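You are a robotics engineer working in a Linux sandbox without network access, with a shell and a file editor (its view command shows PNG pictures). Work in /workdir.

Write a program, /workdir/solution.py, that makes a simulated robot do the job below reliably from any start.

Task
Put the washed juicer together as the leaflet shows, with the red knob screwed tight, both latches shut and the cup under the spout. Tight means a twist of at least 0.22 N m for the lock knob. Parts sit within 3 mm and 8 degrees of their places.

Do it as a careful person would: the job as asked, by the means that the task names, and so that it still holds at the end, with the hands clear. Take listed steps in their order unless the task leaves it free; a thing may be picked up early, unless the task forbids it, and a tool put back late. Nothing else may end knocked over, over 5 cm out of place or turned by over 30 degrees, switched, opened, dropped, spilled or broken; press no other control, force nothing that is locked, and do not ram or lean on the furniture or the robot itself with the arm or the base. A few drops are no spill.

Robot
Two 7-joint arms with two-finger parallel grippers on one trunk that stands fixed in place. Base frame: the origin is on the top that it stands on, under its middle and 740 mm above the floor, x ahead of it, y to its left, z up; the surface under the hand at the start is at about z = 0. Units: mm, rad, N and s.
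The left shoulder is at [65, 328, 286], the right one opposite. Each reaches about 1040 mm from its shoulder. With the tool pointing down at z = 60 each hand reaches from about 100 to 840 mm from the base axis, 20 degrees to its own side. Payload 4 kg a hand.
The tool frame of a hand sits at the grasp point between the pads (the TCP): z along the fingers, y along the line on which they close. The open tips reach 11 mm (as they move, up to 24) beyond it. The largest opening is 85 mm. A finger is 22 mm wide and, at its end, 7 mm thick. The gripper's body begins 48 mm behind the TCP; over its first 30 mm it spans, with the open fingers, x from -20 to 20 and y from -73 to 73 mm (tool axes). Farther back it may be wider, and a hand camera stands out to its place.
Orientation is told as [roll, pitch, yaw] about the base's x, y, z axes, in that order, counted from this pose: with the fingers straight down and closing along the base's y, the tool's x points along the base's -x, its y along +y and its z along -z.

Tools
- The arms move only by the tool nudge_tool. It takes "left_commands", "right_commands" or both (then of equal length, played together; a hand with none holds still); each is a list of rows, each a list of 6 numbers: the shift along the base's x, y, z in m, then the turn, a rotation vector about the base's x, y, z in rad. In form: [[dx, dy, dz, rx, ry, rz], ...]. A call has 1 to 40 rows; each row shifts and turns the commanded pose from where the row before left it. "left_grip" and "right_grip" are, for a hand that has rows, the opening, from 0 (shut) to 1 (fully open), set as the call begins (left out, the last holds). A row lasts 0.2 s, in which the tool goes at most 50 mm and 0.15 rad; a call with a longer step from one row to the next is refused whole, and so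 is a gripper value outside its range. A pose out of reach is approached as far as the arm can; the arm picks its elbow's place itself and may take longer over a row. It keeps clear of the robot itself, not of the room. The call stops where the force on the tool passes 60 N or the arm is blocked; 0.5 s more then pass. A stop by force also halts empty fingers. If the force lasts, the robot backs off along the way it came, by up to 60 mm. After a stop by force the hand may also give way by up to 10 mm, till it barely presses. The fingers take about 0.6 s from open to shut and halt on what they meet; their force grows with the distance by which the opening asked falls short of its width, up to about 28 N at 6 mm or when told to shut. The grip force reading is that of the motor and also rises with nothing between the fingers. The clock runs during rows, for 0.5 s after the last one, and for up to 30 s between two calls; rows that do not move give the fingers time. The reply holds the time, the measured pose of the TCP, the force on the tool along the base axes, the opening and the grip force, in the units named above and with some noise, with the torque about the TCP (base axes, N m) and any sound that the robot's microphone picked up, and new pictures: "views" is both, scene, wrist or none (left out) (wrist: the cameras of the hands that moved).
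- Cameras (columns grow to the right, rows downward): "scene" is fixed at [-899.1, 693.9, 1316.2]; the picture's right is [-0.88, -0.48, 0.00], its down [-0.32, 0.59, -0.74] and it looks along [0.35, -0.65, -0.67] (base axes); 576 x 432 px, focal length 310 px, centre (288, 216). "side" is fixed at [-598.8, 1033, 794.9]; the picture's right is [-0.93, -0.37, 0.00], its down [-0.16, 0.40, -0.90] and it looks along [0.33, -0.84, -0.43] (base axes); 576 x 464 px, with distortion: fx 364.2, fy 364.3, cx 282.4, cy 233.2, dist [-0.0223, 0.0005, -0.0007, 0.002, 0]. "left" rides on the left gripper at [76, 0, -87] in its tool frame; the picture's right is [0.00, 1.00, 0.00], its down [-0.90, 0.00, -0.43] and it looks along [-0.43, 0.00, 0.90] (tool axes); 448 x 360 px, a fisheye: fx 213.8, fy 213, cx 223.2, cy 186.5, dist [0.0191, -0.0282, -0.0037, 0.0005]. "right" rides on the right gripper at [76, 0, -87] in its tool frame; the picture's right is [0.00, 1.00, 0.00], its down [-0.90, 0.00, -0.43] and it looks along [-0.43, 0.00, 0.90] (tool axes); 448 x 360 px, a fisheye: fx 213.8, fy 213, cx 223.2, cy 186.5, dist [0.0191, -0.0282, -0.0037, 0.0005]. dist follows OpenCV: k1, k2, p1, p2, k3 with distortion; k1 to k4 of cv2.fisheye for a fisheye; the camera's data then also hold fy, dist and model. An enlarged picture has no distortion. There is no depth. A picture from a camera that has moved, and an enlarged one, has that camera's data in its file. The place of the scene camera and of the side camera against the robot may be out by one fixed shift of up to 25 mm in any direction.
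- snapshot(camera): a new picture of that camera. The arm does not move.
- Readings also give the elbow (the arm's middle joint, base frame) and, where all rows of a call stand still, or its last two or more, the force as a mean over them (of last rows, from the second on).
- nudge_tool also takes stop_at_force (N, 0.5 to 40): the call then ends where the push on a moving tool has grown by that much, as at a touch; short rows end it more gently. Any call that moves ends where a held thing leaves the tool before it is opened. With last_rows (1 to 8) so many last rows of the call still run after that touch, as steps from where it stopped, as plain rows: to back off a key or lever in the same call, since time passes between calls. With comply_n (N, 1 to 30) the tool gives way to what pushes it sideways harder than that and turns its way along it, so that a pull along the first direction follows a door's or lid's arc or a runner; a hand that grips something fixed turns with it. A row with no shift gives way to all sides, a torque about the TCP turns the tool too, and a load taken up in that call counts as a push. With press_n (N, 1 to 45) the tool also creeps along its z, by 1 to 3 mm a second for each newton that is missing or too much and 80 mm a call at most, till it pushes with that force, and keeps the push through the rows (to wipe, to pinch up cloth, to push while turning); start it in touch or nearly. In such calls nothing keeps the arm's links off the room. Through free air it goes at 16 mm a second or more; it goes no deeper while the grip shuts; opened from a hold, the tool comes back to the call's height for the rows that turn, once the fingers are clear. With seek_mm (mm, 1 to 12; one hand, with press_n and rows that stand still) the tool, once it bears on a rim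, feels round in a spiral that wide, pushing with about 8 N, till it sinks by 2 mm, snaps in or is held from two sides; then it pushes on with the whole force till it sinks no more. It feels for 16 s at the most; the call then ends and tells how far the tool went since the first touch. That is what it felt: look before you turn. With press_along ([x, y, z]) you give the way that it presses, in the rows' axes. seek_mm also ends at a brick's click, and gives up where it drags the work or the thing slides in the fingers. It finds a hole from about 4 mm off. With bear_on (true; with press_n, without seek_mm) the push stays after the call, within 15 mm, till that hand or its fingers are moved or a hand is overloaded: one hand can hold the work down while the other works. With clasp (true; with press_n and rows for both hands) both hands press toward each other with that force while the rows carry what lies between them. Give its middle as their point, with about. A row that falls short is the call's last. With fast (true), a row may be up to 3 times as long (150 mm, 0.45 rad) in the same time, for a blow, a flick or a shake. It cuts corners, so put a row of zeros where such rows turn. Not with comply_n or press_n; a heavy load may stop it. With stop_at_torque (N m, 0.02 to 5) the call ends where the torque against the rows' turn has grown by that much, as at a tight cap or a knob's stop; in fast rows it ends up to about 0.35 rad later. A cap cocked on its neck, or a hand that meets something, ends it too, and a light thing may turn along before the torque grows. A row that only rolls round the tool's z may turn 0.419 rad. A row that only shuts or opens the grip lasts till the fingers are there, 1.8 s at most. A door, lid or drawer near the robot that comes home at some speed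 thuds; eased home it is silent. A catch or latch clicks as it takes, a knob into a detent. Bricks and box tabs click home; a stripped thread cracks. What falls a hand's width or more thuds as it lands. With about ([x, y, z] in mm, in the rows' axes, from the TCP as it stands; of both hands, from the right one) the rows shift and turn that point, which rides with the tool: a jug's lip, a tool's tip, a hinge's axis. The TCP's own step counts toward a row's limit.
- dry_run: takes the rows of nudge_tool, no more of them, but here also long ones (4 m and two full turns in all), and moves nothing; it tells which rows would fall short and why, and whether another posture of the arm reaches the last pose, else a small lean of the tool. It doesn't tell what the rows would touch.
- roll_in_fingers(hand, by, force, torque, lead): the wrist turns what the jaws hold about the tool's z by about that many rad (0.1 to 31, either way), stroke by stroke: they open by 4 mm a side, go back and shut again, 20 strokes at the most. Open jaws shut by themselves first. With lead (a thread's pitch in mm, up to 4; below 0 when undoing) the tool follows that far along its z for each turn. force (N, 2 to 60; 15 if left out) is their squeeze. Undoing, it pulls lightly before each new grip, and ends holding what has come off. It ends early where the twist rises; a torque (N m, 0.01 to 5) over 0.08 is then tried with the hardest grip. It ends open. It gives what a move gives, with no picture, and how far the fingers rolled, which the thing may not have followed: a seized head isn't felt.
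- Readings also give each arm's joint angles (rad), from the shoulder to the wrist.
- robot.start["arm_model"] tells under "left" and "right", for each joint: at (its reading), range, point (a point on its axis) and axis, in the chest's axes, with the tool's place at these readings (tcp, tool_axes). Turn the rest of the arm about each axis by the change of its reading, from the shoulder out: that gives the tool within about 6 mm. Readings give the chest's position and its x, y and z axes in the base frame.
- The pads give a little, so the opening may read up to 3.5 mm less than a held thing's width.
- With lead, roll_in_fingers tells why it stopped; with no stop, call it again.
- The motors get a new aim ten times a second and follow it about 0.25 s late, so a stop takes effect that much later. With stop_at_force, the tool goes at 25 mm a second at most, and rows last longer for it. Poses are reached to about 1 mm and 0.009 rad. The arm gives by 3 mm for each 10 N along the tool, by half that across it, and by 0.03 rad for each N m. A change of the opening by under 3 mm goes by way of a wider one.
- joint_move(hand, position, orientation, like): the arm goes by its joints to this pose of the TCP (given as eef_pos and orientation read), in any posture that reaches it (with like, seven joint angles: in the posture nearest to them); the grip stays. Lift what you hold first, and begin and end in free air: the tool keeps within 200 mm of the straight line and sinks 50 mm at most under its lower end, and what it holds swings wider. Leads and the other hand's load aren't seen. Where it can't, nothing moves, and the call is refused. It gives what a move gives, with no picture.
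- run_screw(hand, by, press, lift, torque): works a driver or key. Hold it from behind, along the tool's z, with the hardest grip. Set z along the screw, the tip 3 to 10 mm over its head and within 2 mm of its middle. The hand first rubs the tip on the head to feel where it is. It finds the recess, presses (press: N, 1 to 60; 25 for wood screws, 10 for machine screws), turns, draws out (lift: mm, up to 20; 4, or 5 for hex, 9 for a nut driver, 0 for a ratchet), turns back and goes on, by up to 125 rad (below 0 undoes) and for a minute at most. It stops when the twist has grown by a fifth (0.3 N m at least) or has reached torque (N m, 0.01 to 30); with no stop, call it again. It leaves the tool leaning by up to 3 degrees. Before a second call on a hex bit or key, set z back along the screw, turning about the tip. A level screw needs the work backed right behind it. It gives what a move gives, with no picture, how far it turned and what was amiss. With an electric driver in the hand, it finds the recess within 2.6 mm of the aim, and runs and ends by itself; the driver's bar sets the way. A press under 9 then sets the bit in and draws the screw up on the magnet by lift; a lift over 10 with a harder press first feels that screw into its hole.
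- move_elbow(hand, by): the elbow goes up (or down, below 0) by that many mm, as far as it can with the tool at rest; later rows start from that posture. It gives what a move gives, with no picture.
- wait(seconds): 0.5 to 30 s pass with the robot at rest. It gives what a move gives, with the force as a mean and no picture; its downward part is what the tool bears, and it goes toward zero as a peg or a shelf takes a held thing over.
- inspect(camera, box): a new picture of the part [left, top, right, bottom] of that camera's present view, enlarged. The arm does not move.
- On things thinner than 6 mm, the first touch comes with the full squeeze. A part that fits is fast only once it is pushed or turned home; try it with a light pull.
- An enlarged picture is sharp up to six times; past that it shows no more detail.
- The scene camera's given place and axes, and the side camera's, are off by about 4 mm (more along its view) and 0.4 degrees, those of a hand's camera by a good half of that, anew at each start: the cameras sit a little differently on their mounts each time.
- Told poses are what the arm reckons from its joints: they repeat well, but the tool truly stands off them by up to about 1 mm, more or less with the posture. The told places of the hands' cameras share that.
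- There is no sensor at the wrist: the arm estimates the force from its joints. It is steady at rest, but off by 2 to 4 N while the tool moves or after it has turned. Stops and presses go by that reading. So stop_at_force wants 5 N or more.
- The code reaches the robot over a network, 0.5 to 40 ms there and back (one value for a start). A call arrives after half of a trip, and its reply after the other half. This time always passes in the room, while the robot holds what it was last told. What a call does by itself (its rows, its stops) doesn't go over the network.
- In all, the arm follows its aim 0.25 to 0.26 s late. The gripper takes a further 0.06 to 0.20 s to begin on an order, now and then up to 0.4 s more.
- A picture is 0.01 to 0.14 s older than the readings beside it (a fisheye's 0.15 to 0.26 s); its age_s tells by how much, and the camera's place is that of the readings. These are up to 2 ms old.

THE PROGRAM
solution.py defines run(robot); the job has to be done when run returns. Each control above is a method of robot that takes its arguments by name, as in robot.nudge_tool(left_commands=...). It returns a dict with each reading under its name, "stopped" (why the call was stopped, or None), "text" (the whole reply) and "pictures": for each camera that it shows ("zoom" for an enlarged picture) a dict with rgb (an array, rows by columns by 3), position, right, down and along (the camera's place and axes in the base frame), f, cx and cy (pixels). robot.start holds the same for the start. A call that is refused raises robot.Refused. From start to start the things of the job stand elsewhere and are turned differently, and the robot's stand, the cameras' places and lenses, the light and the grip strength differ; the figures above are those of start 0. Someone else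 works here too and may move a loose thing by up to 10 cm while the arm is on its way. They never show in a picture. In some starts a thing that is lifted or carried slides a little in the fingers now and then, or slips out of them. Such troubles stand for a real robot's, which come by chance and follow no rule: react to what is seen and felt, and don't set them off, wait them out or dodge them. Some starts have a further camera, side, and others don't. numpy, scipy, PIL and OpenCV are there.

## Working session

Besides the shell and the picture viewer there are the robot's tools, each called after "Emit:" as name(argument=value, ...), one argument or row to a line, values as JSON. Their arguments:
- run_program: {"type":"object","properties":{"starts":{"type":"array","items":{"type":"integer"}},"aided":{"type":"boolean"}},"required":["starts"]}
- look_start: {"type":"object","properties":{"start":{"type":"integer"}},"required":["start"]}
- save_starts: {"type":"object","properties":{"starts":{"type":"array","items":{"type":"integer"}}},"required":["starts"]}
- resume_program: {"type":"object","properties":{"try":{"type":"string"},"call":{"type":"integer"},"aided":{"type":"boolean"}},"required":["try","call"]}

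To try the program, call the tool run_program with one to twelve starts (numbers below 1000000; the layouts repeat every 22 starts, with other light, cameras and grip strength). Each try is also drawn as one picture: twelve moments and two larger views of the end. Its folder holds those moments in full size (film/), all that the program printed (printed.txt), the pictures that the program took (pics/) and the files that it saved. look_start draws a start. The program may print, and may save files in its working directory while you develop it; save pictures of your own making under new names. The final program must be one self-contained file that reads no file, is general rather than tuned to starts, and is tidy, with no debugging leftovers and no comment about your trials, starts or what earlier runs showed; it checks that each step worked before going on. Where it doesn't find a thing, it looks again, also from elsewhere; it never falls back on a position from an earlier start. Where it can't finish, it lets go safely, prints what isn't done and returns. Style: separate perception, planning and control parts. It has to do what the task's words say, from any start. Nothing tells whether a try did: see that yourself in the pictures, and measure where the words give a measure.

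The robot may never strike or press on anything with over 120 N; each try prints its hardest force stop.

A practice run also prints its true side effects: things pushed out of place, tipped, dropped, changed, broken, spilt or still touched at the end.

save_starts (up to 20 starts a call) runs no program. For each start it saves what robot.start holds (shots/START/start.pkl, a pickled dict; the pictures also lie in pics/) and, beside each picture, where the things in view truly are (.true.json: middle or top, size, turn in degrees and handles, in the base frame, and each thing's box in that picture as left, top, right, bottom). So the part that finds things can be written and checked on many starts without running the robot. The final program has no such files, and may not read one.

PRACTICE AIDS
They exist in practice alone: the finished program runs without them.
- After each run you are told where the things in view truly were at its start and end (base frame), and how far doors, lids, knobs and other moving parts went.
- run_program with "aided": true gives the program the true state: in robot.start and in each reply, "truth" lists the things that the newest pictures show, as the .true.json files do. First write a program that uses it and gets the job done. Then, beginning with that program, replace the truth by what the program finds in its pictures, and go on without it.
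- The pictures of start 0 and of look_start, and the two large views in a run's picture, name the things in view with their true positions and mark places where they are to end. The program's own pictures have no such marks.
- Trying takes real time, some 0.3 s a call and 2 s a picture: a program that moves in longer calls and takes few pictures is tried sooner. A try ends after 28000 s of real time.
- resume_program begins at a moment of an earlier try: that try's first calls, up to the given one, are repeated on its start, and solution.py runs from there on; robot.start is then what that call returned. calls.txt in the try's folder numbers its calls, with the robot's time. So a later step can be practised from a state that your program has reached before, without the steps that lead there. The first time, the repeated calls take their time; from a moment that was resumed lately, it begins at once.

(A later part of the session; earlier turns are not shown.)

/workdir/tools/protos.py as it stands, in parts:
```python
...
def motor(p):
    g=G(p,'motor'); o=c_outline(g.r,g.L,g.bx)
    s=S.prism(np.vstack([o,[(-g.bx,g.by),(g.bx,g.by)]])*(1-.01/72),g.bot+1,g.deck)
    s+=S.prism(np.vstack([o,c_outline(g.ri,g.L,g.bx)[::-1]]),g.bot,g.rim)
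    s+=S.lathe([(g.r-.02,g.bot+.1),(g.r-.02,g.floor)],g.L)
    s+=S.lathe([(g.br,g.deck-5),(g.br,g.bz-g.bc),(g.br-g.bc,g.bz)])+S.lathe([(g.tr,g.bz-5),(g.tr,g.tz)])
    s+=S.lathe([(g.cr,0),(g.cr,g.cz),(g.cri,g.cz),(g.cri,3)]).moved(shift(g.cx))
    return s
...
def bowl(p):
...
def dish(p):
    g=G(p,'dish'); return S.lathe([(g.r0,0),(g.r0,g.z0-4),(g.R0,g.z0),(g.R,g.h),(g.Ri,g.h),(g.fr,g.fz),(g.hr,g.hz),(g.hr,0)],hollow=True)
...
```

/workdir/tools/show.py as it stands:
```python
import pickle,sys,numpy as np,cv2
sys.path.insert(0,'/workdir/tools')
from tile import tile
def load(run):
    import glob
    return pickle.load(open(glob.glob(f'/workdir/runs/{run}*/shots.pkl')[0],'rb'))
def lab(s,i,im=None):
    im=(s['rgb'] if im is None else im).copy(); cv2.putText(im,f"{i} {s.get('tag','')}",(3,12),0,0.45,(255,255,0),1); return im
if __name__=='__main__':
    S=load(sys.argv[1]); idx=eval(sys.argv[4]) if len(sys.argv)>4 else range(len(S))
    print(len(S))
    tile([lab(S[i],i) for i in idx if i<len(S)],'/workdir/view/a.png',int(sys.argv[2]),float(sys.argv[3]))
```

Emit:
run_program(
  starts=[0,1,3,5,6,7,8,9,12,13,18,21],
  aided=true,
)

```text
start 0: the program ran to its end; ended at 26 s after 38 calls; force stops 0; side effects: none; picture: runs/009_start0/film.png
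truly, at the start (base frame, mm): juicer motor unit middle [361.0, -184.0, 72.0], turned -89.0 degrees; pulp drawer middle [42.0, -518.0, 39.0], turned 139.0 degrees; juice bowl middle [404.0, -469.0, 23.0], turned -166.0 degrees; seal collar middle [138.0, 223.0, 8.0], turned -45.0 degrees; drive coupling middle [207.0, -19.0, 8.0], turned 67.0 degrees; mesh basket middle [594.0, -23.0, 19.0], turned 125.0 degrees; juicer cover middle [479.0, 240.0, 40.0], turned -73.0 degrees; feed dish middle [334.0, 30.0, 15.0], turned -94.0 degrees; food pusher middle [274.0, 183.0, 43.0], turned -34.0 degrees; spout tip middle [122.0, 119.0, 13.0], turned -122.0 degrees; tasting cup middle [174.0, -304.0, 40.0], turned -82.0 degrees; lock knob middle [509.0, -174.0, 11.0], turned -86.0 degrees; left lid latch middle [328.0, -40.0, 106.0], turned to 30.0 degrees (shut 0.0, open 30.0); right lid latch middle [331.0, -273.0, 106.0], turned to 30.0 degrees (shut 0.0, open 30.0); crank middle [250.0, 394.0, 13.0], turned -90.0 degrees; cane trough middle [395.0, 450.0, 12.0], turned -90.0 degrees
truly, at the end (base frame, mm): juicer motor unit middle [361.0, -184.0, 72.0], turned -89.0 degrees; pulp drawer middle [42.0, -518.0, 39.0], turned 139.0 degrees; juice bowl middle [404.0, -469.0, 23.0], turned -166.0 degrees; seal collar middle [138.0, 223.0, 8.0], turned -45.0 degrees; drive coupling middle [207.0, -19.0, 8.0], turned 67.0 degrees; mesh basket middle [594.0, -23.0, 19.0], turned 125.0 degrees; juicer cover middle [479.0, 240.0, 40.0], turned -73.0 degrees; feed dish middle [334.0, 30.0, 15.0], turned -94.0 degrees; food pusher middle [274.0, 183.0, 43.0], turned -34.0 degrees; spout tip middle [122.0, 119.0, 13.0], turned -122.0 degrees; tasting cup middle [174.0, -304.0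, 40.0], turned -82.0 degrees; lock knob middle [509.0, -174.0, 11.0], turned -86.0 degrees; right lid latch middle [331.0, -273.0, 106.0], turned to 30.0 degrees (shut 0.0, open 30.0); juicer leaflet middle [646.0, -391.0, 133.0], turned -90.0 degrees; cane trough middle [395.0, 450.0, 12.0], turned -90.0 degrees; cane trough middle [500.0, 450.0, 12.0], turned -90.0 degrees
truly, parts that move: left lid latch turns from 0 (shut) to 30 (open) degrees: 30 at the start, 30 to 30 on the way, 30 at the end; right lid latch turns from 0 (shut) to 30 (open) degrees: 30 at the start, 30 to 30 on the way, 30 at the end
[[54.62, 0.06], [79.72, 0.05]] [[172.67, 0.05], [329.62, 0.06]] [[71.13, 0.01], [17.95, 0.02]] 0 14.0 [418.8, -317.8, 418.0] [0.002, 0.333, -0.002]
0 14.8 [418.8, -317.8, 418.0] [0.002, 0.333, -0.002]
0.3 15.5 [418.8, -317.8, 418.0] [0.002, 0.333, -0.002]
0.3 16.2 [419.7, -317.6, 417.8] [0.0, 0.333, -0.002]
0.3 17.0 [419.7, -317.6, 417.7] [0.002, 0.335, -0.002]
1 17.7 [421.1, -317.6, 417.9] [0.002, 0.335, -0.002]
1 18.5 [422.1, -316.9, 418.0] [0.0, 0.333, -0.002]
-1 19.2 [421.0, -317.6, 417.9] [0.002, 0.333, -0.002]
-0.3 19.9 [421.1, -317.6, 418.0] [0.002, 0.333, -0.002]
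-0.3 20.7 [420.2, -318.0, 417.9] [0.002, 0.333, -0.002]
-0.3 21.4 [419.8, -317.1, 418.1] [0.002, 0.333, -0.002]
0 22.2 [419.9, -317.2, 418.2] [0.002, 0.333, -0.002]
10 22.9 [430.0, -317.4, 418.3] [0.002, 0.337, -0.002]
-10 23.6 [419.7, -317.1, 417.2] [0.002, 0.339, -0.002]
0 24.4 [419.9, -317.0, 417.5] [0.002, 0.339, -0.002]
3 25.1 [423.0, -317.5, 418.0] [0.002, 0.339, -0.002]
-3 25.9 [419.6, -317.3, 418.3] [0.002, 0.339, -0.002]
real 49

start 1: the program ran to its end; ended at 7 s after 21 calls; force stops 0; side effects: none; picture: runs/009_start1/film.png
truly, at the start (base frame, mm): juicer motor unit middle [357.0, -219.0, 72.0], turned 91.0 degrees; pulp drawer middle [-34.0, -448.0, 39.0], turned 18.0 degrees; juice bowl middle [362.0, -471.0, 23.0], turned -94.0 degrees; seal collar middle [183.0, 50.0, 8.0], turned -134.0 degrees; drive coupling middle [144.0, -153.0, 8.0], turned -87.0 degrees; mesh basket middle [516.0, -22.0, 19.0], turned 100.0 degrees; juicer cover middle [387.0, 194.0, 40.0], turned -91.0 degrees; feed dish middle [312.0, 34.0, 15.0], turned -97.0 degrees; food pusher middle [50.0, 214.0, 43.0], turned 162.0 degrees; spout tip middle [172.0, -44.0, 13.0], turned -26.0 degrees; tasting cup middle [156.0, -435.0, 40.0], turned -41.0 degrees; lock knob middle [79.0, -516.0, 11.0], turned 24.0 degrees; right lid latch middle [387.0, -130.0, 106.0], turned to 30.0 degrees (shut 0.0, open 30.0); left lid latch middle [391.0, -363.0, 106.0], turned to 30.0 degrees (shut 0.0, open 30.0); juicer leaflet middle [597.0, -400.0, 133.0], turned -90.0 degrees
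truly, at the end (base frame, mm): juicer motor unit middle [357.0, -219.0, 72.0], turned 91.0 degrees; pulp drawer middle [-34.0, -448.0, 39.0], turned 18.0 degrees; juice bowl middle [362.0, -471.0, 23.0], turned -94.0 degrees; seal collar middle [183.0, 50.0, 8.0], turned -134.0 degrees; drive coupling middle [144.0, -153.0, 8.0], turned -87.0 degrees; mesh basket middle [516.0, -22.0, 19.0], turned 100.0 degrees; juicer cover middle [387.0, 194.0, 40.0], turned -91.0 degrees; feed dish middle [312.0, 34.0, 15.0], turned -97.0 degrees; food pusher middle [50.0, 214.0, 43.0], turned 162.0 degrees; spout tip middle [172.0, -44.0, 13.0], turned -26.0 degrees; tasting cup middle [156.0, -435.0, 40.0], turned -41.0 degrees; lock knob middle [79.0, -516.0, 11.0], turned 24.0 degrees; left lid latch middle [391.0, -363.0, 106.0], turned to 30.0 degrees (shut 0.0, open 30.0); right lid latch middle [387.0, -130.0, 106.0], turned to 30.0 degrees (shut 0.0, open 30.0); juicer leaflet middle [597.0, -400.0, 133.0], turned -90.0 degrees; cane mill leaflet middle [596.0, 550.0, 133.0], turned -90.0 degrees
truly, parts that move: right lid latch turns from 0 (shut) to 30 (open) degrees: 30 at the start, 30 to 30 on the way, 30 at the end; left lid latch turns from 0 (shut) to 30 (open) degrees: 30 at the start, 30 to 30 on the way, 30 at the end
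[[35.05, 0.08], [70.37, 0.08]] [[191.34, 0.07], [326.67, 0.08]] [[61.38, 0.02], [18.36, 0.01]] real 37

start 3: the program ran to its end; ended at 66 s after 53 calls; force stops 0; side effects: none; picture: runs/009_start3/film.png
truly, at the start (base frame, mm): juicer motor unit middle [410.0, -242.0, 72.0], turned 89.0 degrees; pulp drawer middle [69.0, -459.0, 39.0], turned 172.0 degrees; juice bowl middle [420.0, -633.0, 23.0], turned -179.0 degrees; seal collar middle [177.0, -114.0, 8.0], turned 124.0 degrees; drive coupling middle [309.0, 136.0, 8.0], turned 23.0 degrees; mesh basket middle [470.0, -55.0, 19.0], turned -90.0 degrees; juicer cover middle [492.0, 113.0, 40.0], turned 96.0 degrees; feed dish middle [325.0, -55.0, 15.0], turned -90.0 degrees; food pusher middle [143.0, 123.0, 43.0], turned -71.0 degrees; spout tip middle [119.0, 36.0, 13.0], turned -159.0 degrees; tasting cup middle [186.0, -513.0, 40.0], turned 43.0 degrees; lock knob middle [344.0, -440.0, 11.0], turned 128.0 degrees; right lid latch middle [444.0, -154.0, 106.0], turned to 30.0 degrees (shut 0.0, open 30.0); left lid latch middle [439.0, -387.0, 106.0], turned to 30.0 degrees (shut 0.0, open 30.0); juicer leaflet middle [647.0, -450.0, 133.0], turned -90.0 degrees
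truly, at the end (base frame, mm): juicer motor unit middle [410.0, -242.0, 72.0], turned 89.0 degrees; pulp drawer middle [69.0, -459.0, 39.0], turned 172.0 degrees; juice bowl middle [420.0, -633.0, 23.0], turned -179.0 degrees; seal collar middle [177.0, -114.0, 8.0], turned 124.0 degrees; drive coupling middle [309.0, 136.0, 8.0], turned 23.0 degrees; mesh basket middle [470.0, -55.0, 19.0], turned -90.0 degrees; juicer cover middle [492.0, 113.0, 40.0], turned 96.0 degrees; feed dish middle [325.0, -55.0, 15.0], turned -90.0 degrees; food pusher middle [143.0, 123.0, 43.0], turned -71.0 degrees; spout tip middle [119.0, 36.0, 13.0], turned -159.0 degrees; tasting cup middle [186.0, -513.0, 40.0], turned 43.0 degrees; lock knob middle [344.0, -440.0, 11.0], turned 128.0 degrees; left lid latch middle [439.0, -387.0, 106.0], turned to 30.0 degrees (shut 0.0, open 30.0); juicer leaflet middle [647.0, -450.0, 133.0], turned -90.0 degrees; cane mill leaflet middle [647.0, 500.0, 133.0], turned -90.0 degrees; cane trough middle [395.0, 350.0, 12.0], turned -90.0 degrees
truly, parts that move: right lid latch turns from 0 (shut) to 30 (open) degrees: 30 at the start, 30 to 30 on the way, 30 at the end; left lid latch turns from 0 (shut) to 30 (open) degrees: 30 at the start, 30 to 30 on the way, 30 at the end
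[[37.85, 0.1], [63.73, 0.07]] [[188.65, 0.09], [319.42, 0.08]] [[63.98, 0.02], [18.38, 0.02]] real 111

start 5: the program ran to its end; ended at 9 s after 21 calls; force stops 0; side effects: none; picture: runs/009_start5/film.png
truly, at the start (base frame, mm): juicer motor unit middle [368.0, 3.0, 72.0], turned 6.0 degrees; pulp drawer middle [145.0, -55.0, 39.0], turned 56.0 degrees; juice bowl middle [386.0, -294.0, 23.0], turned 171.0 degrees; seal collar middle [229.0, 500.0, 8.0], turned 11.0 degrees; drive coupling middle [135.0, 65.0, 8.0], turned 25.0 degrees; mesh basket middle [619.0, 150.0, 19.0], turned 101.0 degrees; juicer cover middle [462.0, 435.0, 40.0], turned -75.0 degrees; feed dish middle [314.0, 233.0, 15.0], turned -54.0 degrees; food pusher middle [243.0, 360.0, 43.0], turned 7.0 degrees; spout tip middle [92.0, 240.0, 13.0], turned -94.0 degrees; tasting cup middle [190.0, -390.0, 40.0], turned -165.0 degrees; lock knob middle [101.0, -202.0, 11.0], turned 172.0 degrees; right lid latch middle [459.0, -20.0, 106.0], turned to 30.0 degrees (shut 0.0, open 30.0); left lid latch middle [227.0, -43.0, 106.0], turned to 30.0 degrees (shut 0.0, open 30.0); cane trough middle [395.0, 650.0, 12.0], turned -90.0 degrees; crank middle [250.0, 594.0, 13.0], turned -90.0 degrees
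truly, at the end (base frame, mm): juicer motor unit middle [368.0, 3.0, 72.0], turned 6.0 degrees; pulp drawer middle [145.0, -55.0, 39.0], turned 56.0 degrees; juice bowl middle [386.0, -294.0, 23.0], turned 171.0 degrees; seal collar middle [229.0, 500.0, 8.0], turned 11.0 degrees; drive coupling middle [135.0, 65.0, 8.0], turned 25.0 degrees; mesh basket middle [619.0, 150.0, 19.0], turned 101.0 degrees; juicer cover middle [462.0, 435.0, 40.0], turned -75.0 degrees; feed dish middle [314.0, 233.0, 15.0], turned -54.0 degrees; food pusher middle [243.0, 360.0, 43.0], turned 7.0 degrees; spout tip middle [92.0, 240.0, 13.0], turned -94.0 degrees; tasting cup middle [190.0, -390.0, 40.0], turned -165.0 degrees; lock knob middle [101.0, -202.0, 11.0], turned 172.0 degrees; juicer leaflet middle [624.0, -213.0, 133.0], turned -91.0 degrees; right lid latch middle [459.0, -20.0, 106.0], turned to 30.0 degrees (shut 0.0, open 30.0)
truly, parts that move: right lid latch turns from 0 (shut) to 30 (open) degrees: 30 at the start, 30 to 30 on the way, 30 at the end; left lid latch turns from 0 (shut) to 30 (open) degrees: 30 at the start, 30 to 30 on the way, 30 at the end
[[183.01, 0.11], [155.93, 0.1]] [[50.36, 0.08], [323.3, 0.08]] [[2.75, 0.01], [0.36, 0.01]] real 42

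start 6: the program ran to its end; ended at 71 s after 53 calls; force stops 0; side effects: none; picture: runs/009_start6/film.png
truly, at the start (base frame, mm): juicer motor unit middle [365.0, -400.0, 72.0], turned -92.0 degrees; pulp drawer middle [90.0, -643.0, 39.0], turned -155.0 degrees; juice bowl middle [336.0, -677.0, 23.0], turned 75.0 degrees; seal collar middle [224.0, -165.0, 8.0], turned 110.0 degrees; drive coupling middle [164.0, -266.0, 8.0], turned 98.0 degrees; mesh basket middle [576.0, -136.0, 19.0], turned 67.0 degrees; juicer cover middle [387.0, 46.0, 40.0], turned 88.0 degrees; feed dish middle [366.0, -174.0, 15.0], turned 129.0 degrees; food pusher middle [151.0, 61.0, 43.0], turned 1.0 degrees; spout tip middle [529.0, -294.0, 13.0], turned -10.0 degrees; tasting cup middle [107.0, -442.0, 40.0], turned -52.0 degrees; lock knob middle [195.0, -420.0, 11.0], turned -5.0 degrees; right lid latch middle [331.0, -488.0, 106.0], turned to 30.0 degrees (shut 0.0, open 30.0); left lid latch middle [337.0, -255.0, 106.0], turned to 30.0 degrees (shut 0.0, open 30.0); juicer leaflet middle [631.0, -605.0, 133.0], turned -89.0 degrees; cane trough middle [500.0, 250.0, 12.0], turned -90.0 degrees
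truly, at the end (base frame, mm): juicer motor unit middle [365.0, -400.0, 72.0], turned -92.0 degrees; pulp drawer middle [90.0, -643.0, 39.0], turned -155.0 degrees; juice bowl middle [336.0, -677.0, 23.0], turned 75.0 degrees; seal collar middle [224.0, -165.0, 8.0], turned 110.0 degrees; drive coupling middle [164.0, -266.0, 8.0], turned 98.0 degrees; mesh basket middle [576.0, -136.0, 19.0], turned 67.0 degrees; juicer cover middle [387.0, 46.0, 40.0], turned 88.0 degrees; feed dish middle [366.0, -174.0, 15.0], turned 129.0 degrees; food pusher middle [151.0, 61.0, 43.0], turned 1.0 degrees; spout tip middle [529.0, -294.0, 13.0], turned -10.0 degrees; tasting cup middle [107.0, -442.0, 40.0], turned -52.0 degrees; lock knob middle [195.0, -420.0, 11.0], turned -5.0 degrees; left lid latch middle [337.0, -255.0, 106.0], turned to 30.0 degrees (shut 0.0, open 30.0); right lid latch middle [331.0, -488.0, 106.0], turned to 30.0 degrees (shut 0.0, open 30.0); crank middle [250.0, 194.0, 13.0], turned -90.0 degrees
truly, parts that move: right lid latch turns from 0 (shut) to 30 (open) degrees: 30 at the start, 30 to 30 on the way, 30 at the end; left lid latch turns from 0 (shut) to 30 (open) degrees: 30 at the start, 30 to 30 on the way, 30 at the end
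[[56.33, 0.11], [31.25, 0.07]] [[103.16, 0.06], [142.21, 0.04]] [[71.93, 0.01], [41.47, 0.01]] real 108

start 7: the program ran to its end; ended at 86 s after 69 calls; force stops 0; side effects: none; picture: runs/009_start7/film.png
truly, at the start (base frame, mm): juicer motor unit middle [413.0, -193.0, 72.0], turned 177.0 degrees; pulp drawer middle [115.0, -500.0, 39.0], turned 166.0 degrees; juice bowl middle [395.0, -519.0, 23.0], turned 125.0 degrees; seal collar middle [219.0, 168.0, 8.0], turned -109.0 degrees; drive coupling middle [115.0, -17.0, 8.0], turned -28.0 degrees; mesh basket middle [572.0, 11.0, 19.0], turned -81.0 degrees; juicer cover middle [503.0, 218.0, 40.0], turned -97.0 degrees; feed dish middle [329.0, 25.0, 15.0], turned -26.0 degrees; food pusher middle [314.0, 187.0, 43.0], turned -174.0 degrees; spout tip middle [195.0, -99.0, 13.0], turned 171.0 degrees; tasting cup middle [223.0, -282.0, 40.0], turned -133.0 degrees; lock knob middle [146.0, -350.0, 11.0], turned 156.0 degrees; left lid latch middle [559.0, -170.0, 106.0], turned to 30.0 degrees (shut 0.0, open 30.0); right lid latch middle [326.0, -156.0, 106.0], turned to 30.0 degrees (shut 0.0, open 30.0); juicer leaflet middle [649.0, -382.0, 133.0], turned -90.0 degrees
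truly, at the end (base frame, mm): juicer motor unit middle [413.0, -193.0, 72.0], turned 177.0 degrees; pulp drawer middle [115.0, -500.0, 39.0], turned 166.0 degrees; juice bowl middle [395.0, -519.0, 23.0], turned 125.0 degrees; seal collar middle [219.0, 168.0, 8.0], turned -109.0 degrees; drive coupling middle [115.0, -17.0, 8.0], turned -28.0 degrees; mesh basket middle [572.0, 11.0, 19.0], turned -81.0 degrees; juicer cover middle [503.0, 218.0, 40.0], turned -97.0 degrees; feed dish middle [329.0, 25.0, 15.0], turned -26.0 degrees; food pusher middle [314.0, 187.0, 43.0], turned -174.0 degrees; spout tip middle [195.0, -99.0, 13.0], turned 171.0 degrees; tasting cup middle [223.0, -282.0, 40.0], turned -133.0 degrees; lock knob middle [146.0, -350.0, 11.0], turned 156.0 degrees; right lid latch middle [326.0, -156.0, 106.0], turned to 30.0 degrees (shut 0.0, open 30.0); left lid latch middle [559.0, -170.0, 106.0], turned to 30.0 degrees (shut 0.0, open 30.0); cane trough middle [395.0, 450.0, 12.0], turned -90.0 degrees; juicer leaflet middle [649.0, -382.0, 133.0], turned -90.0 degrees
truly, parts that move: left lid latch turns from 0 (shut) to 30 (open) degrees: 30 at the start, 30 to 30 on the way, 30 at the end; right lid latch turns from 0 (shut) to 30 (open) degrees: 30 at the start, 30 to 30 on the way, 30 at the end
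[[42.43, 0.08], [70.26, 0.08]] [[183.78, 0.07], [325.78, 0.08]] [[64.67, 0.01], [18.09, 0.01]] real 143

start 8: the program ran to its end; ended at 77 s after 57 calls; force stops 0; side effects: none; picture: runs/009_start8/film.png
truly, at the start (base frame, mm): juicer motor unit middle [375.0, -307.0, 72.0], turned -92.0 degrees; pulp drawer middle [229.0, -526.0, 39.0], turned 15.0 degrees; juice bowl middle [416.0, -632.0, 23.0], turned 166.0 degrees; seal collar middle [160.0, -271.0, 8.0], turned 144.0 degrees; drive coupling middle [364.0, -141.0, 8.0], turned 0.0 degrees; mesh basket middle [637.0, -108.0, 19.0], turned 176.0 degrees; juicer cover middle [416.0, 128.0, 40.0], turned -81.0 degrees; feed dish middle [380.0, -47.0, 15.0], turned 178.0 degrees; food pusher middle [173.0, -130.0, 43.0], turned 100.0 degrees; spout tip middle [277.0, -22.0, 13.0], turned 133.0 degrees; tasting cup middle [198.0, -391.0, 40.0], turned 11.0 degrees; lock knob middle [123.0, -469.0, 11.0], turned -73.0 degrees; right lid latch middle [340.0, -394.0, 106.0], turned to 30.0 degrees (shut 0.0, open 30.0); left lid latch middle [349.0, -161.0, 106.0], turned to 30.0 degrees (shut 0.0, open 30.0); juicer leaflet middle [647.0, -450.0, 133.0], turned -90.0 degrees
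truly, at the end (base frame, mm): juicer motor unit middle [375.0, -307.0, 72.0], turned -92.0 degrees; pulp drawer middle [229.0, -526.0, 39.0], turned 15.0 degrees; juice bowl middle [416.0, -632.0, 23.0], turned 166.0 degrees; seal collar middle [160.0, -271.0, 8.0], turned 144.0 degrees; drive coupling middle [364.0, -141.0, 8.0], turned 0.0 degrees; mesh basket middle [637.0, -108.0, 19.0], turned 176.0 degrees; juicer cover middle [416.0, 128.0, 40.0], turned -81.0 degrees; feed dish middle [380.0, -47.0, 15.0], turned 178.0 degrees; food pusher middle [173.0, -130.0, 43.0], turned 100.0 degrees; spout tip middle [277.0, -22.0, 13.0], turned 133.0 degrees; tasting cup middle [198.0, -391.0, 40.0], turned 11.0 degrees; lock knob middle [123.0, -469.0, 11.0], turned -73.0 degrees; left lid latch middle [349.0, -161.0, 106.0], turned to 30.0 degrees (shut 0.0, open 30.0); right lid latch middle [340.0, -394.0, 106.0], turned to 30.0 degrees (shut 0.0, open 30.0); crank middle [250.0, 294.0, 13.0], turned -90.0 degrees; cane trough middle [395.0, 350.0, 12.0], turned -90.0 degrees
truly, parts that move: right lid latch turns from 0 (shut) to 30 (open) degrees: 30 at the start, 30 to 30 on the way, 30 at the end; left lid latch turns from 0 (shut) to 30 (open) degrees: 30 at the start, 30 to 30 on the way, 30 at the end
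[[28.64, 0.14], [41.16, 0.11]] [[66.23, 0.04], [118.64, 0.05]] [[69.05, 0.01], [46.23, 0.01]] real 115

start 9: the program ran to its end; ended at 62 s after 53 calls; force stops 0; side effects: none; picture: runs/009_start9/film.png
truly, at the start (base frame, mm): juicer motor unit middle [315.0, -179.0, 72.0], turned -93.0 degrees; pulp drawer middle [142.0, -426.0, 39.0], turned -179.0 degrees; juice bowl middle [343.0, -582.0, 23.0], turned 175.0 degrees; seal collar middle [304.0, 48.0, 8.0], turned 155.0 degrees; drive coupling middle [190.0, 46.0, 8.0], turned -155.0 degrees; mesh basket middle [453.0, 16.0, 19.0], turned 177.0 degrees; juicer cover middle [397.0, 192.0, 40.0], turned -90.0 degrees; feed dish middle [52.0, -175.0, 15.0], turned 100.0 degrees; food pusher middle [133.0, 208.0, 43.0], turned -179.0 degrees; spout tip middle [210.0, 128.0, 13.0], turned 109.0 degrees; tasting cup middle [89.0, -558.0, 40.0], turned 78.0 degrees; lock knob middle [170.0, -517.0, 11.0], turned 24.0 degrees; left lid latch middle [290.0, -33.0, 106.0], turned to 30.0 degrees (shut 0.0, open 30.0); right lid latch middle [280.0, -266.0, 106.0], turned to 30.0 degrees (shut 0.0, open 30.0); crank middle [200.0, 344.0, 13.0], turned -90.0 degrees; cane trough middle [345.0, 400.0, 12.0], turned -90.0 degrees
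truly, at the end (base frame, mm): juicer motor unit middle [315.0, -179.0, 72.0], turned -93.0 degrees; pulp drawer middle [142.0, -426.0, 39.0], turned -179.0 degrees; juice bowl middle [343.0, -582.0, 23.0], turned 175.0 degrees; seal collar middle [304.0, 48.0, 8.0], turned 155.0 degrees; drive coupling middle [190.0, 46.0, 8.0], turned -155.0 degrees; mesh basket middle [453.0, 16.0, 19.0], turned 177.0 degrees; juicer cover middle [397.0, 192.0, 40.0], turned -90.0 degrees; feed dish middle [52.0, -175.0, 15.0], turned 100.0 degrees; food pusher middle [133.0, 208.0, 43.0], turned -179.0 degrees; spout tip middle [210.0, 128.0, 13.0], turned 109.0 degrees; tasting cup middle [89.0, -558.0, 40.0], turned 78.0 degrees; lock knob middle [170.0, -517.0, 11.0], turned 24.0 degrees; juicer leaflet middle [576.0, -463.0, 133.0], turned -88.0 degrees; right lid latch middle [280.0, -266.0, 106.0], turned to 30.0 degrees (shut 0.0, open 30.0); cane mill leaflet middle [597.0, 550.0, 133.0], turned -90.0 degrees; cane trough middle [450.0, 400.0, 12.0], turned -90.0 degrees
truly, parts that move: left lid latch turns from 0 (shut) to 30 (open) degrees: 30 at the start, 30 to 30 on the way, 30 at the end; right lid latch turns from 0 (shut) to 30 (open) degrees: 30 at the start, 30 to 30 on the way, 30 at the end
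[[39.26, 0.06], [80.43, 0.07]] [[186.61, 0.05], [334.62, 0.07]] [[64.11, 0.01], [15.32, 0.01]] real 112

start 12: the program ran to its end; ended at 58 s after 49 calls; force stops 0; side effects: none; picture: runs/009_start12/film.png
truly, at the start (base frame, mm): juicer motor unit middle [392.0, -243.0, 72.0], turned 179.0 degrees; pulp drawer middle [134.0, -459.0, 39.0], turned 144.0 degrees; juice bowl middle [396.0, -503.0, 23.0], turned 170.0 degrees; seal collar middle [88.0, 213.0, 8.0], turned -146.0 degrees; drive coupling middle [184.0, -239.0, 8.0], turned -86.0 degrees; mesh basket middle [481.0, -19.0, 19.0], turned 66.0 degrees; juicer cover middle [542.0, 202.0, 40.0], turned 71.0 degrees; feed dish middle [303.0, -9.0, 15.0], turned -176.0 degrees; food pusher middle [274.0, 235.0, 43.0], turned -6.0 degrees; spout tip middle [272.0, 136.0, 13.0], turned -140.0 degrees; tasting cup middle [188.0, -344.0, 40.0], turned -164.0 degrees; lock knob middle [78.0, -164.0, 11.0], turned -154.0 degrees; left lid latch middle [537.0, -214.0, 106.0], turned to 30.0 degrees (shut 0.0, open 30.0); right lid latch middle [304.0, -209.0, 106.0], turned to 30.0 degrees (shut 0.0, open 30.0); juicer leaflet middle [635.0, -329.0, 133.0], turned -86.0 degrees; crank middle [249.0, 394.0, 13.0], turned -90.0 degrees
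truly, at the end (base frame, mm): juicer motor unit middle [392.0, -243.0, 72.0], turned 179.0 degrees; pulp drawer middle [134.0, -459.0, 39.0], turned 144.0 degrees; juice bowl middle [396.0, -503.0, 23.0], turned 170.0 degrees; seal collar middle [88.0, 213.0, 8.0], turned -146.0 degrees; drive coupling middle [184.0, -239.0, 8.0], turned -86.0 degrees; mesh basket middle [481.0, -19.0, 19.0], turned 66.0 degrees; juicer cover middle [542.0, 202.0, 40.0], turned 71.0 degrees; feed dish middle [303.0, -9.0, 15.0], turned -176.0 degrees; food pusher middle [274.0, 235.0, 43.0], turned -6.0 degrees; spout tip middle [272.0, 136.0, 13.0], turned -140.0 degrees; tasting cup middle [188.0, -344.0, 40.0], turned -164.0 degrees; lock knob middle [78.0, -164.0, 11.0], turned -154.0 degrees; juicer leaflet middle [635.0, -329.0, 133.0], turned -86.0 degrees; right lid latch middle [304.0, -209.0, 106.0], turned to 30.0 degrees (shut 0.0, open 30.0); cane trough middle [395.0, 450.0, 12.0], turned -90.0 degrees; left lid latch middle [537.0, -214.0, 106.0], turned to 30.0 degrees (shut 0.0, open 30.0)
truly, parts that move: left lid latch turns from 0 (shut) to 30 (open) degrees: 30 at the start, 30 to 30 on the way, 30 at the end; right lid latch turns from 0 (shut) to 30 (open) degrees: 30 at the start, 30 to 30 on the way, 30 at the end
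[[44.54, 0.06], [69.6, 0.07]] [[181.96, 0.05], [324.89, 0.07]] [[63.29, 0.01], [18.06, 0.01]] real 105

start 13: the program ran to its end; ended at 84 s after 65 calls; force stops 0; side effects: none; picture: runs/009_start13/film.png
truly, at the start (base frame, mm): juicer motor unit middle [391.0, -125.0, 72.0], turned -5.0 degrees; pulp drawer middle [116.0, -442.0, 39.0], turned 103.0 degrees; juice bowl middle [415.0, -368.0, 23.0], turned -90.0 degrees; seal collar middle [237.0, 53.0, 8.0], turned -4.0 degrees; drive coupling middle [148.0, 383.0, 8.0], turned -179.0 degrees; mesh basket middle [605.0, 72.0, 19.0], turned -160.0 degrees; juicer cover middle [315.0, 332.0, 40.0], turned -93.0 degrees; feed dish middle [342.0, 106.0, 15.0], turned 91.0 degrees; food pusher middle [93.0, 124.0, 43.0], turned 167.0 degrees; spout tip middle [217.0, -193.0, 13.0], turned 52.0 degrees; tasting cup middle [52.0, -201.0, 40.0], turned 165.0 degrees; lock knob middle [221.0, -276.0, 11.0], turned 35.0 degrees; right lid latch middle [477.0, -164.0, 106.0], turned to 30.0 degrees (shut 0.0, open 30.0); left lid latch middle [245.0, -145.0, 106.0], turned to 30.0 degrees (shut 0.0, open 30.0); juicer leaflet middle [647.0, -250.0, 133.0], turned -90.0 degrees
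truly, at the end (base frame, mm): juicer motor unit middle [391.0, -125.0, 72.0], turned -5.0 degrees; pulp drawer middle [116.0, -442.0, 39.0], turned 103.0 degrees; juice bowl middle [415.0, -368.0, 23.0], turned -90.0 degrees; seal collar middle [237.0, 53.0, 8.0], turned -4.0 degrees; drive coupling middle [148.0, 383.0, 8.0], turned -179.0 degrees; mesh basket middle [605.0, 72.0, 19.0], turned -160.0 degrees; juicer cover middle [315.0, 332.0, 40.0], turned -93.0 degrees; feed dish middle [342.0, 106.0, 15.0], turned 91.0 degrees; food pusher middle [93.0, 124.0, 43.0], turned 167.0 degrees; spout tip middle [217.0, -193.0, 13.0], turned 52.0 degrees; tasting cup middle [52.0, -201.0, 40.0], turned 165.0 degrees; lock knob middle [221.0, -276.0, 11.0], turned 35.0 degrees; right lid latch middle [477.0, -164.0, 106.0], turned to 30.0 degrees (shut 0.0, open 30.0); left lid latch middle [245.0, -145.0, 106.0], turned to 30.0 degrees (shut 0.0, open 30.0); juicer leaflet middle [647.0, -250.0, 133.0], turned -90.0 degrees; cane trough middle [395.0, 550.0, 12.0], turned -90.0 degrees
truly, parts that move: right lid latch turns from 0 (shut) to 30 (open) degrees: 30 at the start, 30 to 30 on the way, 30 at the end; left lid latch turns from 0 (shut) to 30 (open) degrees: 30 at the start, 30 to 30 on the way, 30 at the end
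[[40.02, 0.08], [70.51, 0.06]] [[187.42, 0.06], [326.8, 0.06]] [[65.11, 0.02], [18.28, 0.01]] real 120

start 18: the program ran to its end; ended at 70 s after 69 calls; force stops 0; side effects: none; picture: runs/009_start18/film.png
truly, at the start (base frame, mm): juicer motor unit middle [328.0, -277.0, 72.0], turned -172.0 degrees; pulp drawer middle [215.0, -501.0, 39.0], turned -15.0 degrees; juice bowl middle [384.0, -549.0, 23.0], turned 174.0 degrees; seal collar middle [243.0, 107.0, 8.0], turned -142.0 degrees; drive coupling middle [146.0, -148.0, 8.0], turned 8.0 degrees; mesh basket middle [438.0, -55.0, 19.0], turned 150.0 degrees; juicer cover middle [420.0, 185.0, 40.0], turned -94.0 degrees; feed dish middle [202.0, -34.0, 15.0], turned -110.0 degrees; food pusher middle [243.0, 222.0, 43.0], turned 158.0 degrees; spout tip middle [105.0, 85.0, 13.0], turned 94.0 degrees; tasting cup middle [103.0, -234.0, 40.0], turned -176.0 degrees; lock knob middle [81.0, -43.0, 11.0], turned -68.0 degrees; left lid latch middle [466.0, -225.0, 106.0], turned to 30.0 degrees (shut 0.0, open 30.0); juicer leaflet middle [597.0, -400.0, 133.0], turned -90.0 degrees; right lid latch middle [235.0, -259.0, 106.0], turned to 30.0 degrees (shut 0.0, open 30.0)
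truly, at the end (base frame, mm): juicer motor unit middle [328.0, -277.0, 72.0], turned -172.0 degrees; pulp drawer middle [215.0, -501.0, 39.0], turned -15.0 degrees; juice bowl middle [384.0, -549.0, 23.0], turned 174.0 degrees; seal collar middle [243.0, 107.0, 8.0], turned -142.0 degrees; drive coupling middle [146.0, -148.0, 8.0], turned 8.0 degrees; mesh basket middle [438.0, -55.0, 19.0], turned 150.0 degrees; juicer cover middle [420.0, 185.0, 40.0], turned -94.0 degrees; feed dish middle [202.0, -34.0, 15.0], turned -110.0 degrees; food pusher middle [243.0, 222.0, 43.0], turned 158.0 degrees; spout tip middle [105.0, 85.0, 13.0], turned 94.0 degrees; tasting cup middle [103.0, -234.0, 40.0], turned -176.0 degrees; lock knob middle [81.0, -43.0, 11.0], turned -68.0 degrees; left lid latch middle [466.0, -225.0, 106.0], turned to 30.0 degrees (shut 0.0, open 30.0); right lid latch middle [235.0, -259.0, 106.0], turned to 30.0 degrees (shut 0.0, open 30.0); juicer leaflet middle [597.0, -400.0, 133.0], turned -90.0 degrees; cane mill leaflet middle [596.0, 550.0, 133.0], turned -90.0 degrees
truly, parts that move: left lid latch turns from 0 (shut) to 30 (open) degrees: 30 at the start, 30 to 30 on the way, 30 at the end; right lid latch turns from 0 (shut) to 30 (open) degrees: 30 at the start, 30 to 30 on the way, 30 at the end
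[[34.94, 0.07], [61.57, 0.08]] [[190.88, 0.07], [316.69, 0.08]] [[71.97, 0.01], [18.35, 0.02]] real 129

start 21: the program ran to its end; ended at 7 s after 21 calls; force stops 0; side effects: none; picture: runs/009_start21/film.png
truly, at the start (base frame, mm): juicer motor unit middle [395.0, -686.0, 72.0], turned -98.0 degrees; pulp drawer middle [129.0, -1021.0, 39.0], turned -160.0 degrees; juice bowl middle [422.0, -965.0, 23.0], turned -90.0 degrees; seal collar middle [193.0, -389.0, 8.0], turned 69.0 degrees; drive coupling middle [210.0, -558.0, 8.0], turned 83.0 degrees; mesh basket middle [391.0, -466.0, 19.0], turned -7.0 degrees; juicer cover middle [399.0, -289.0, 40.0], turned -79.0 degrees; feed dish middle [167.0, -702.0, 15.0], turned 44.0 degrees; food pusher middle [84.0, -514.0, 43.0], turned 85.0 degrees; spout tip middle [177.0, -321.0, 13.0], turned -16.0 degrees; tasting cup middle [233.0, -887.0, 40.0], turned -147.0 degrees; lock knob middle [154.0, -820.0, 11.0], turned -149.0 degrees; left lid latch middle [383.0, -539.0, 106.0], turned to 30.0 degrees (shut 0.0, open 30.0); cane mill leaflet middle [647.0, 100.0, 133.0], turned -90.0 degrees; cane trough middle [500.0, -50.0, 12.0], turned -90.0 degrees; cane trough middle [395.0, -50.0, 12.0], turned -90.0 degrees
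truly, at the end (base frame, mm): juicer motor unit middle [395.0, -686.0, 72.0], turned -98.0 degrees; pulp drawer middle [129.0, -1021.0, 39.0], turned -160.0 degrees; juice bowl middle [422.0, -965.0, 23.0], turned -90.0 degrees; seal collar middle [193.0, -389.0, 8.0], turned 69.0 degrees; drive coupling middle [210.0, -558.0, 8.0], turned 83.0 degrees; mesh basket middle [391.0, -466.0, 19.0], turned -7.0 degrees; juicer cover middle [399.0, -289.0, 40.0], turned -79.0 degrees; feed dish middle [167.0, -702.0, 15.0], turned 44.0 degrees; food pusher middle [84.0, -514.0, 43.0], turned 85.0 degrees; spout tip middle [177.0, -321.0, 13.0], turned -16.0 degrees; tasting cup middle [233.0, -887.0, 40.0], turned -147.0 degrees; lock knob middle [154.0, -820.0, 11.0], turned -149.0 degrees; gear guard middle [510.0, 436.0, 82.0], turned -90.0 degrees; left lid latch middle [383.0, -539.0, 106.0], turned to 30.0 degrees (shut 0.0, open 30.0); plain roller middle [439.0, 623.0, 34.0], turned -90.0 degrees; fibre sieve middle [315.0, 543.0, 17.0], turned -90.0 degrees
truly, parts that move: left lid latch turns from 0 (shut) to 30 (open) degrees: 30 at the start, 30 to 30 on the way, 30 at the end; right lid latch turns from 0 (shut) to 30 (open) degrees: 30 at the start, 30 to 30 on the way, 30 at the end
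[[66.95, 0.14], [31.9, 0.09]] [[110.21, 0.06], [134.86, 0.04]] [[66.06, 0.02], [43.55, 0.01]] real 38
```

```bash
cd /workdir
cat /tmp/d2.txt; cd tools; python3 - <<'E'
from show import *
for r in ('009_start1/','009_start5/'):
    S=load(r[:-1]) if False else pickle.load(open('/workdir/runs/'+r+'shots.pkl','rb'))
    for s in S[:18:3]: print(s['hand'],np.round(s['tool'][:3,3]),np.round(s['q'][s['hand']],2))
E
cat ../runs/009_start1/calls.txt | grep nudge
```

```text
motor.r 72.26(0.13); motor.L 79.61(0.26); motor.deck 94.62(0.22); motor.rim 99.31(0.16); motor.ri 69.68(0.12); motor.bx 42.07(0.10); motor.by -79.99(0.27); motor.br 20.39(0.21); motor.bz 113.62(0.35); motor.cx 113.03(0.35); motor.cr 30.78(0.30); motor.cz 8.09(0.50); bowl.r 71.50(1.50); bowl.L 80.00(1.50); bowl.ri 68.50(1.50); bowl.rr 56.00(1.50); bowl.rri 53.00(1.50); bowl.rz 22.00(1.50); bowl.hr 20.50(1.50); bowl.wx 30.00(1.50); bowl.w0 -130.00(1.50); bowl.w1 -84.00(1.50); bowl.sz 14.00(1.50); bowl.sr 7.50(1.50); bowl.s2 108.00(1.50); bowl.s1 84.00(1.50); bowl.sR 10.50(1.50); bowl.lr 65.00(1.50); bowl.lz 8.00(1.50); bowl.fz 3.00(1.50); drawer.x 39.73(0.08); drawer.y 31.83(0.06); drawer.t 2.58(0.05); drawer.hx 11.93(0.10); drawer.hy 58.24(0.13); drawer.hz 47.21(0.12); drawer.hh 15.67(0.26); drawer.r 3.66(0.21); drawer.f 3.00(1.50); cup.r0 23.39(0.09); cup.r1 28.74(0.10); cup.R 28.65(0.06); cup.t 1.23(0.02); knob.r 14.04(0.03); knob.c 1.03(0.02); knob.dr 5.47(0.02); coupling.r 19.65(0.04); coupling.fz 3.94(0.04); coupling.af 24.22(0.05); coupling.c 1.30(0.02); coupling.cz 1.50(0.04); coupling.ai 12.96(0.05); basket.r0 31.50(0.12); basket.R 54.42(0.07); basket.rz 33.99(0.07); basket.Ri 50.35(0.07); basket.hr 18.14(0.05); basket.hz 11.85(0.09); basket.af 25.51(0.10); pusher.r 22.16(0.09); pusher.z1 56.21(0.12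); pusher.R 28.81(0.07); pusher.z2 59.49(0.13); pusher.c 1.26(0.06); pusher.kr 14.08(0.05); pusher.kc 3.00(0.05); collar.R 26.68(0.11); collar.z1 8.74(0.52); collar.Rt 25.67(0.08); collar.ri 21.17(0.07); dish.R 52.53(0.13); dish.Ri 52.52(0.13); dish.hr 26.46(0.08); dish.hz 17.41(0.13); dish.R0 51.25(0.29); dish.z0 12.72(0.79); tip.x 31.94(0.11); tip.y 23.12(0.13); tip.h 25.34(0.21); tip.r 2.00(0.18); tip.a0 -3.50(0.09); tip.a1 7.40(0.33); tip.aw 4.13(0.11); cover.r 72.05(0.13); cover.L 81.26(0.27); cover.cr 26.19(0.07); cover.cz 63.99(0.07); cover.tr 24.30(0.07); cover.ti 22.97(0.06); cover.bz 29.92(0.15); cover.lx 80.53(0.19); cover.l0 -81.16(0.29); cover.l1 -57.49(0.26); cover.lz0 5.63(0.28); cover.lz1 14.85(0.19); cover.li 69.93(0.21); cover.dr 26.11(0.78); cover.dz 41.24(0.23); cover.z1 15.21(0.62)
007 [ 2.96 -1.83 -3.32] [ 0.09  0.1  -0.07]
008_start14 [ 1.91 -1.05  2.39] [0.2  0.06 0.08]
left [408. -18. 412.] [ 0.66  0.64 -0.05  0.66 -0.16  2.05  2.38]
right [ 413. -491.  410.] [-0.93  0.59 -1.2   1.08  0.53  2.05  3.06]
left [409.   9. 413.] [ 0.61  0.59 -0.05  0.74 -0.16  2.03  2.43]
right [ 412. -495.  409.] [-0.94  0.59 -1.2   1.09  0.54  2.05  3.07]
left [418. 419. 417.] [-0.62  0.48 -0.8   1.07  0.32  2.05  3.06]
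right [ 419. -318.  420.] [-0.46  0.49 -0.9   1.08  0.26  2.05  2.77]
left [411. 131. 398.] [ 1.1   0.61  1.38  1.15 -0.6   2.05 -3.06]
right [ 408. -405.  408.] [-0.7   0.39 -0.84  1.21  0.27  1.92  3.06]
left [414. 153. 402.] [ 1.03  0.56  1.28  1.14 -0.53  2.05 -3.06]
right [ 402. -498.  409.] [-0.98  0.59 -1.25  1.12  0.55  2.05  3.06]
left [420. 479. 423.] [ 0.01  0.47  0.61  1.   -0.07  2.05 -2.58]
right [ 420. -300.  420.] [-0.36  0.47 -0.78  1.07  0.21  2.05  2.79]
1 2.2 s nudge_tool
8 3.0 s nudge_tool
15 6.6 s nudge_tool
```

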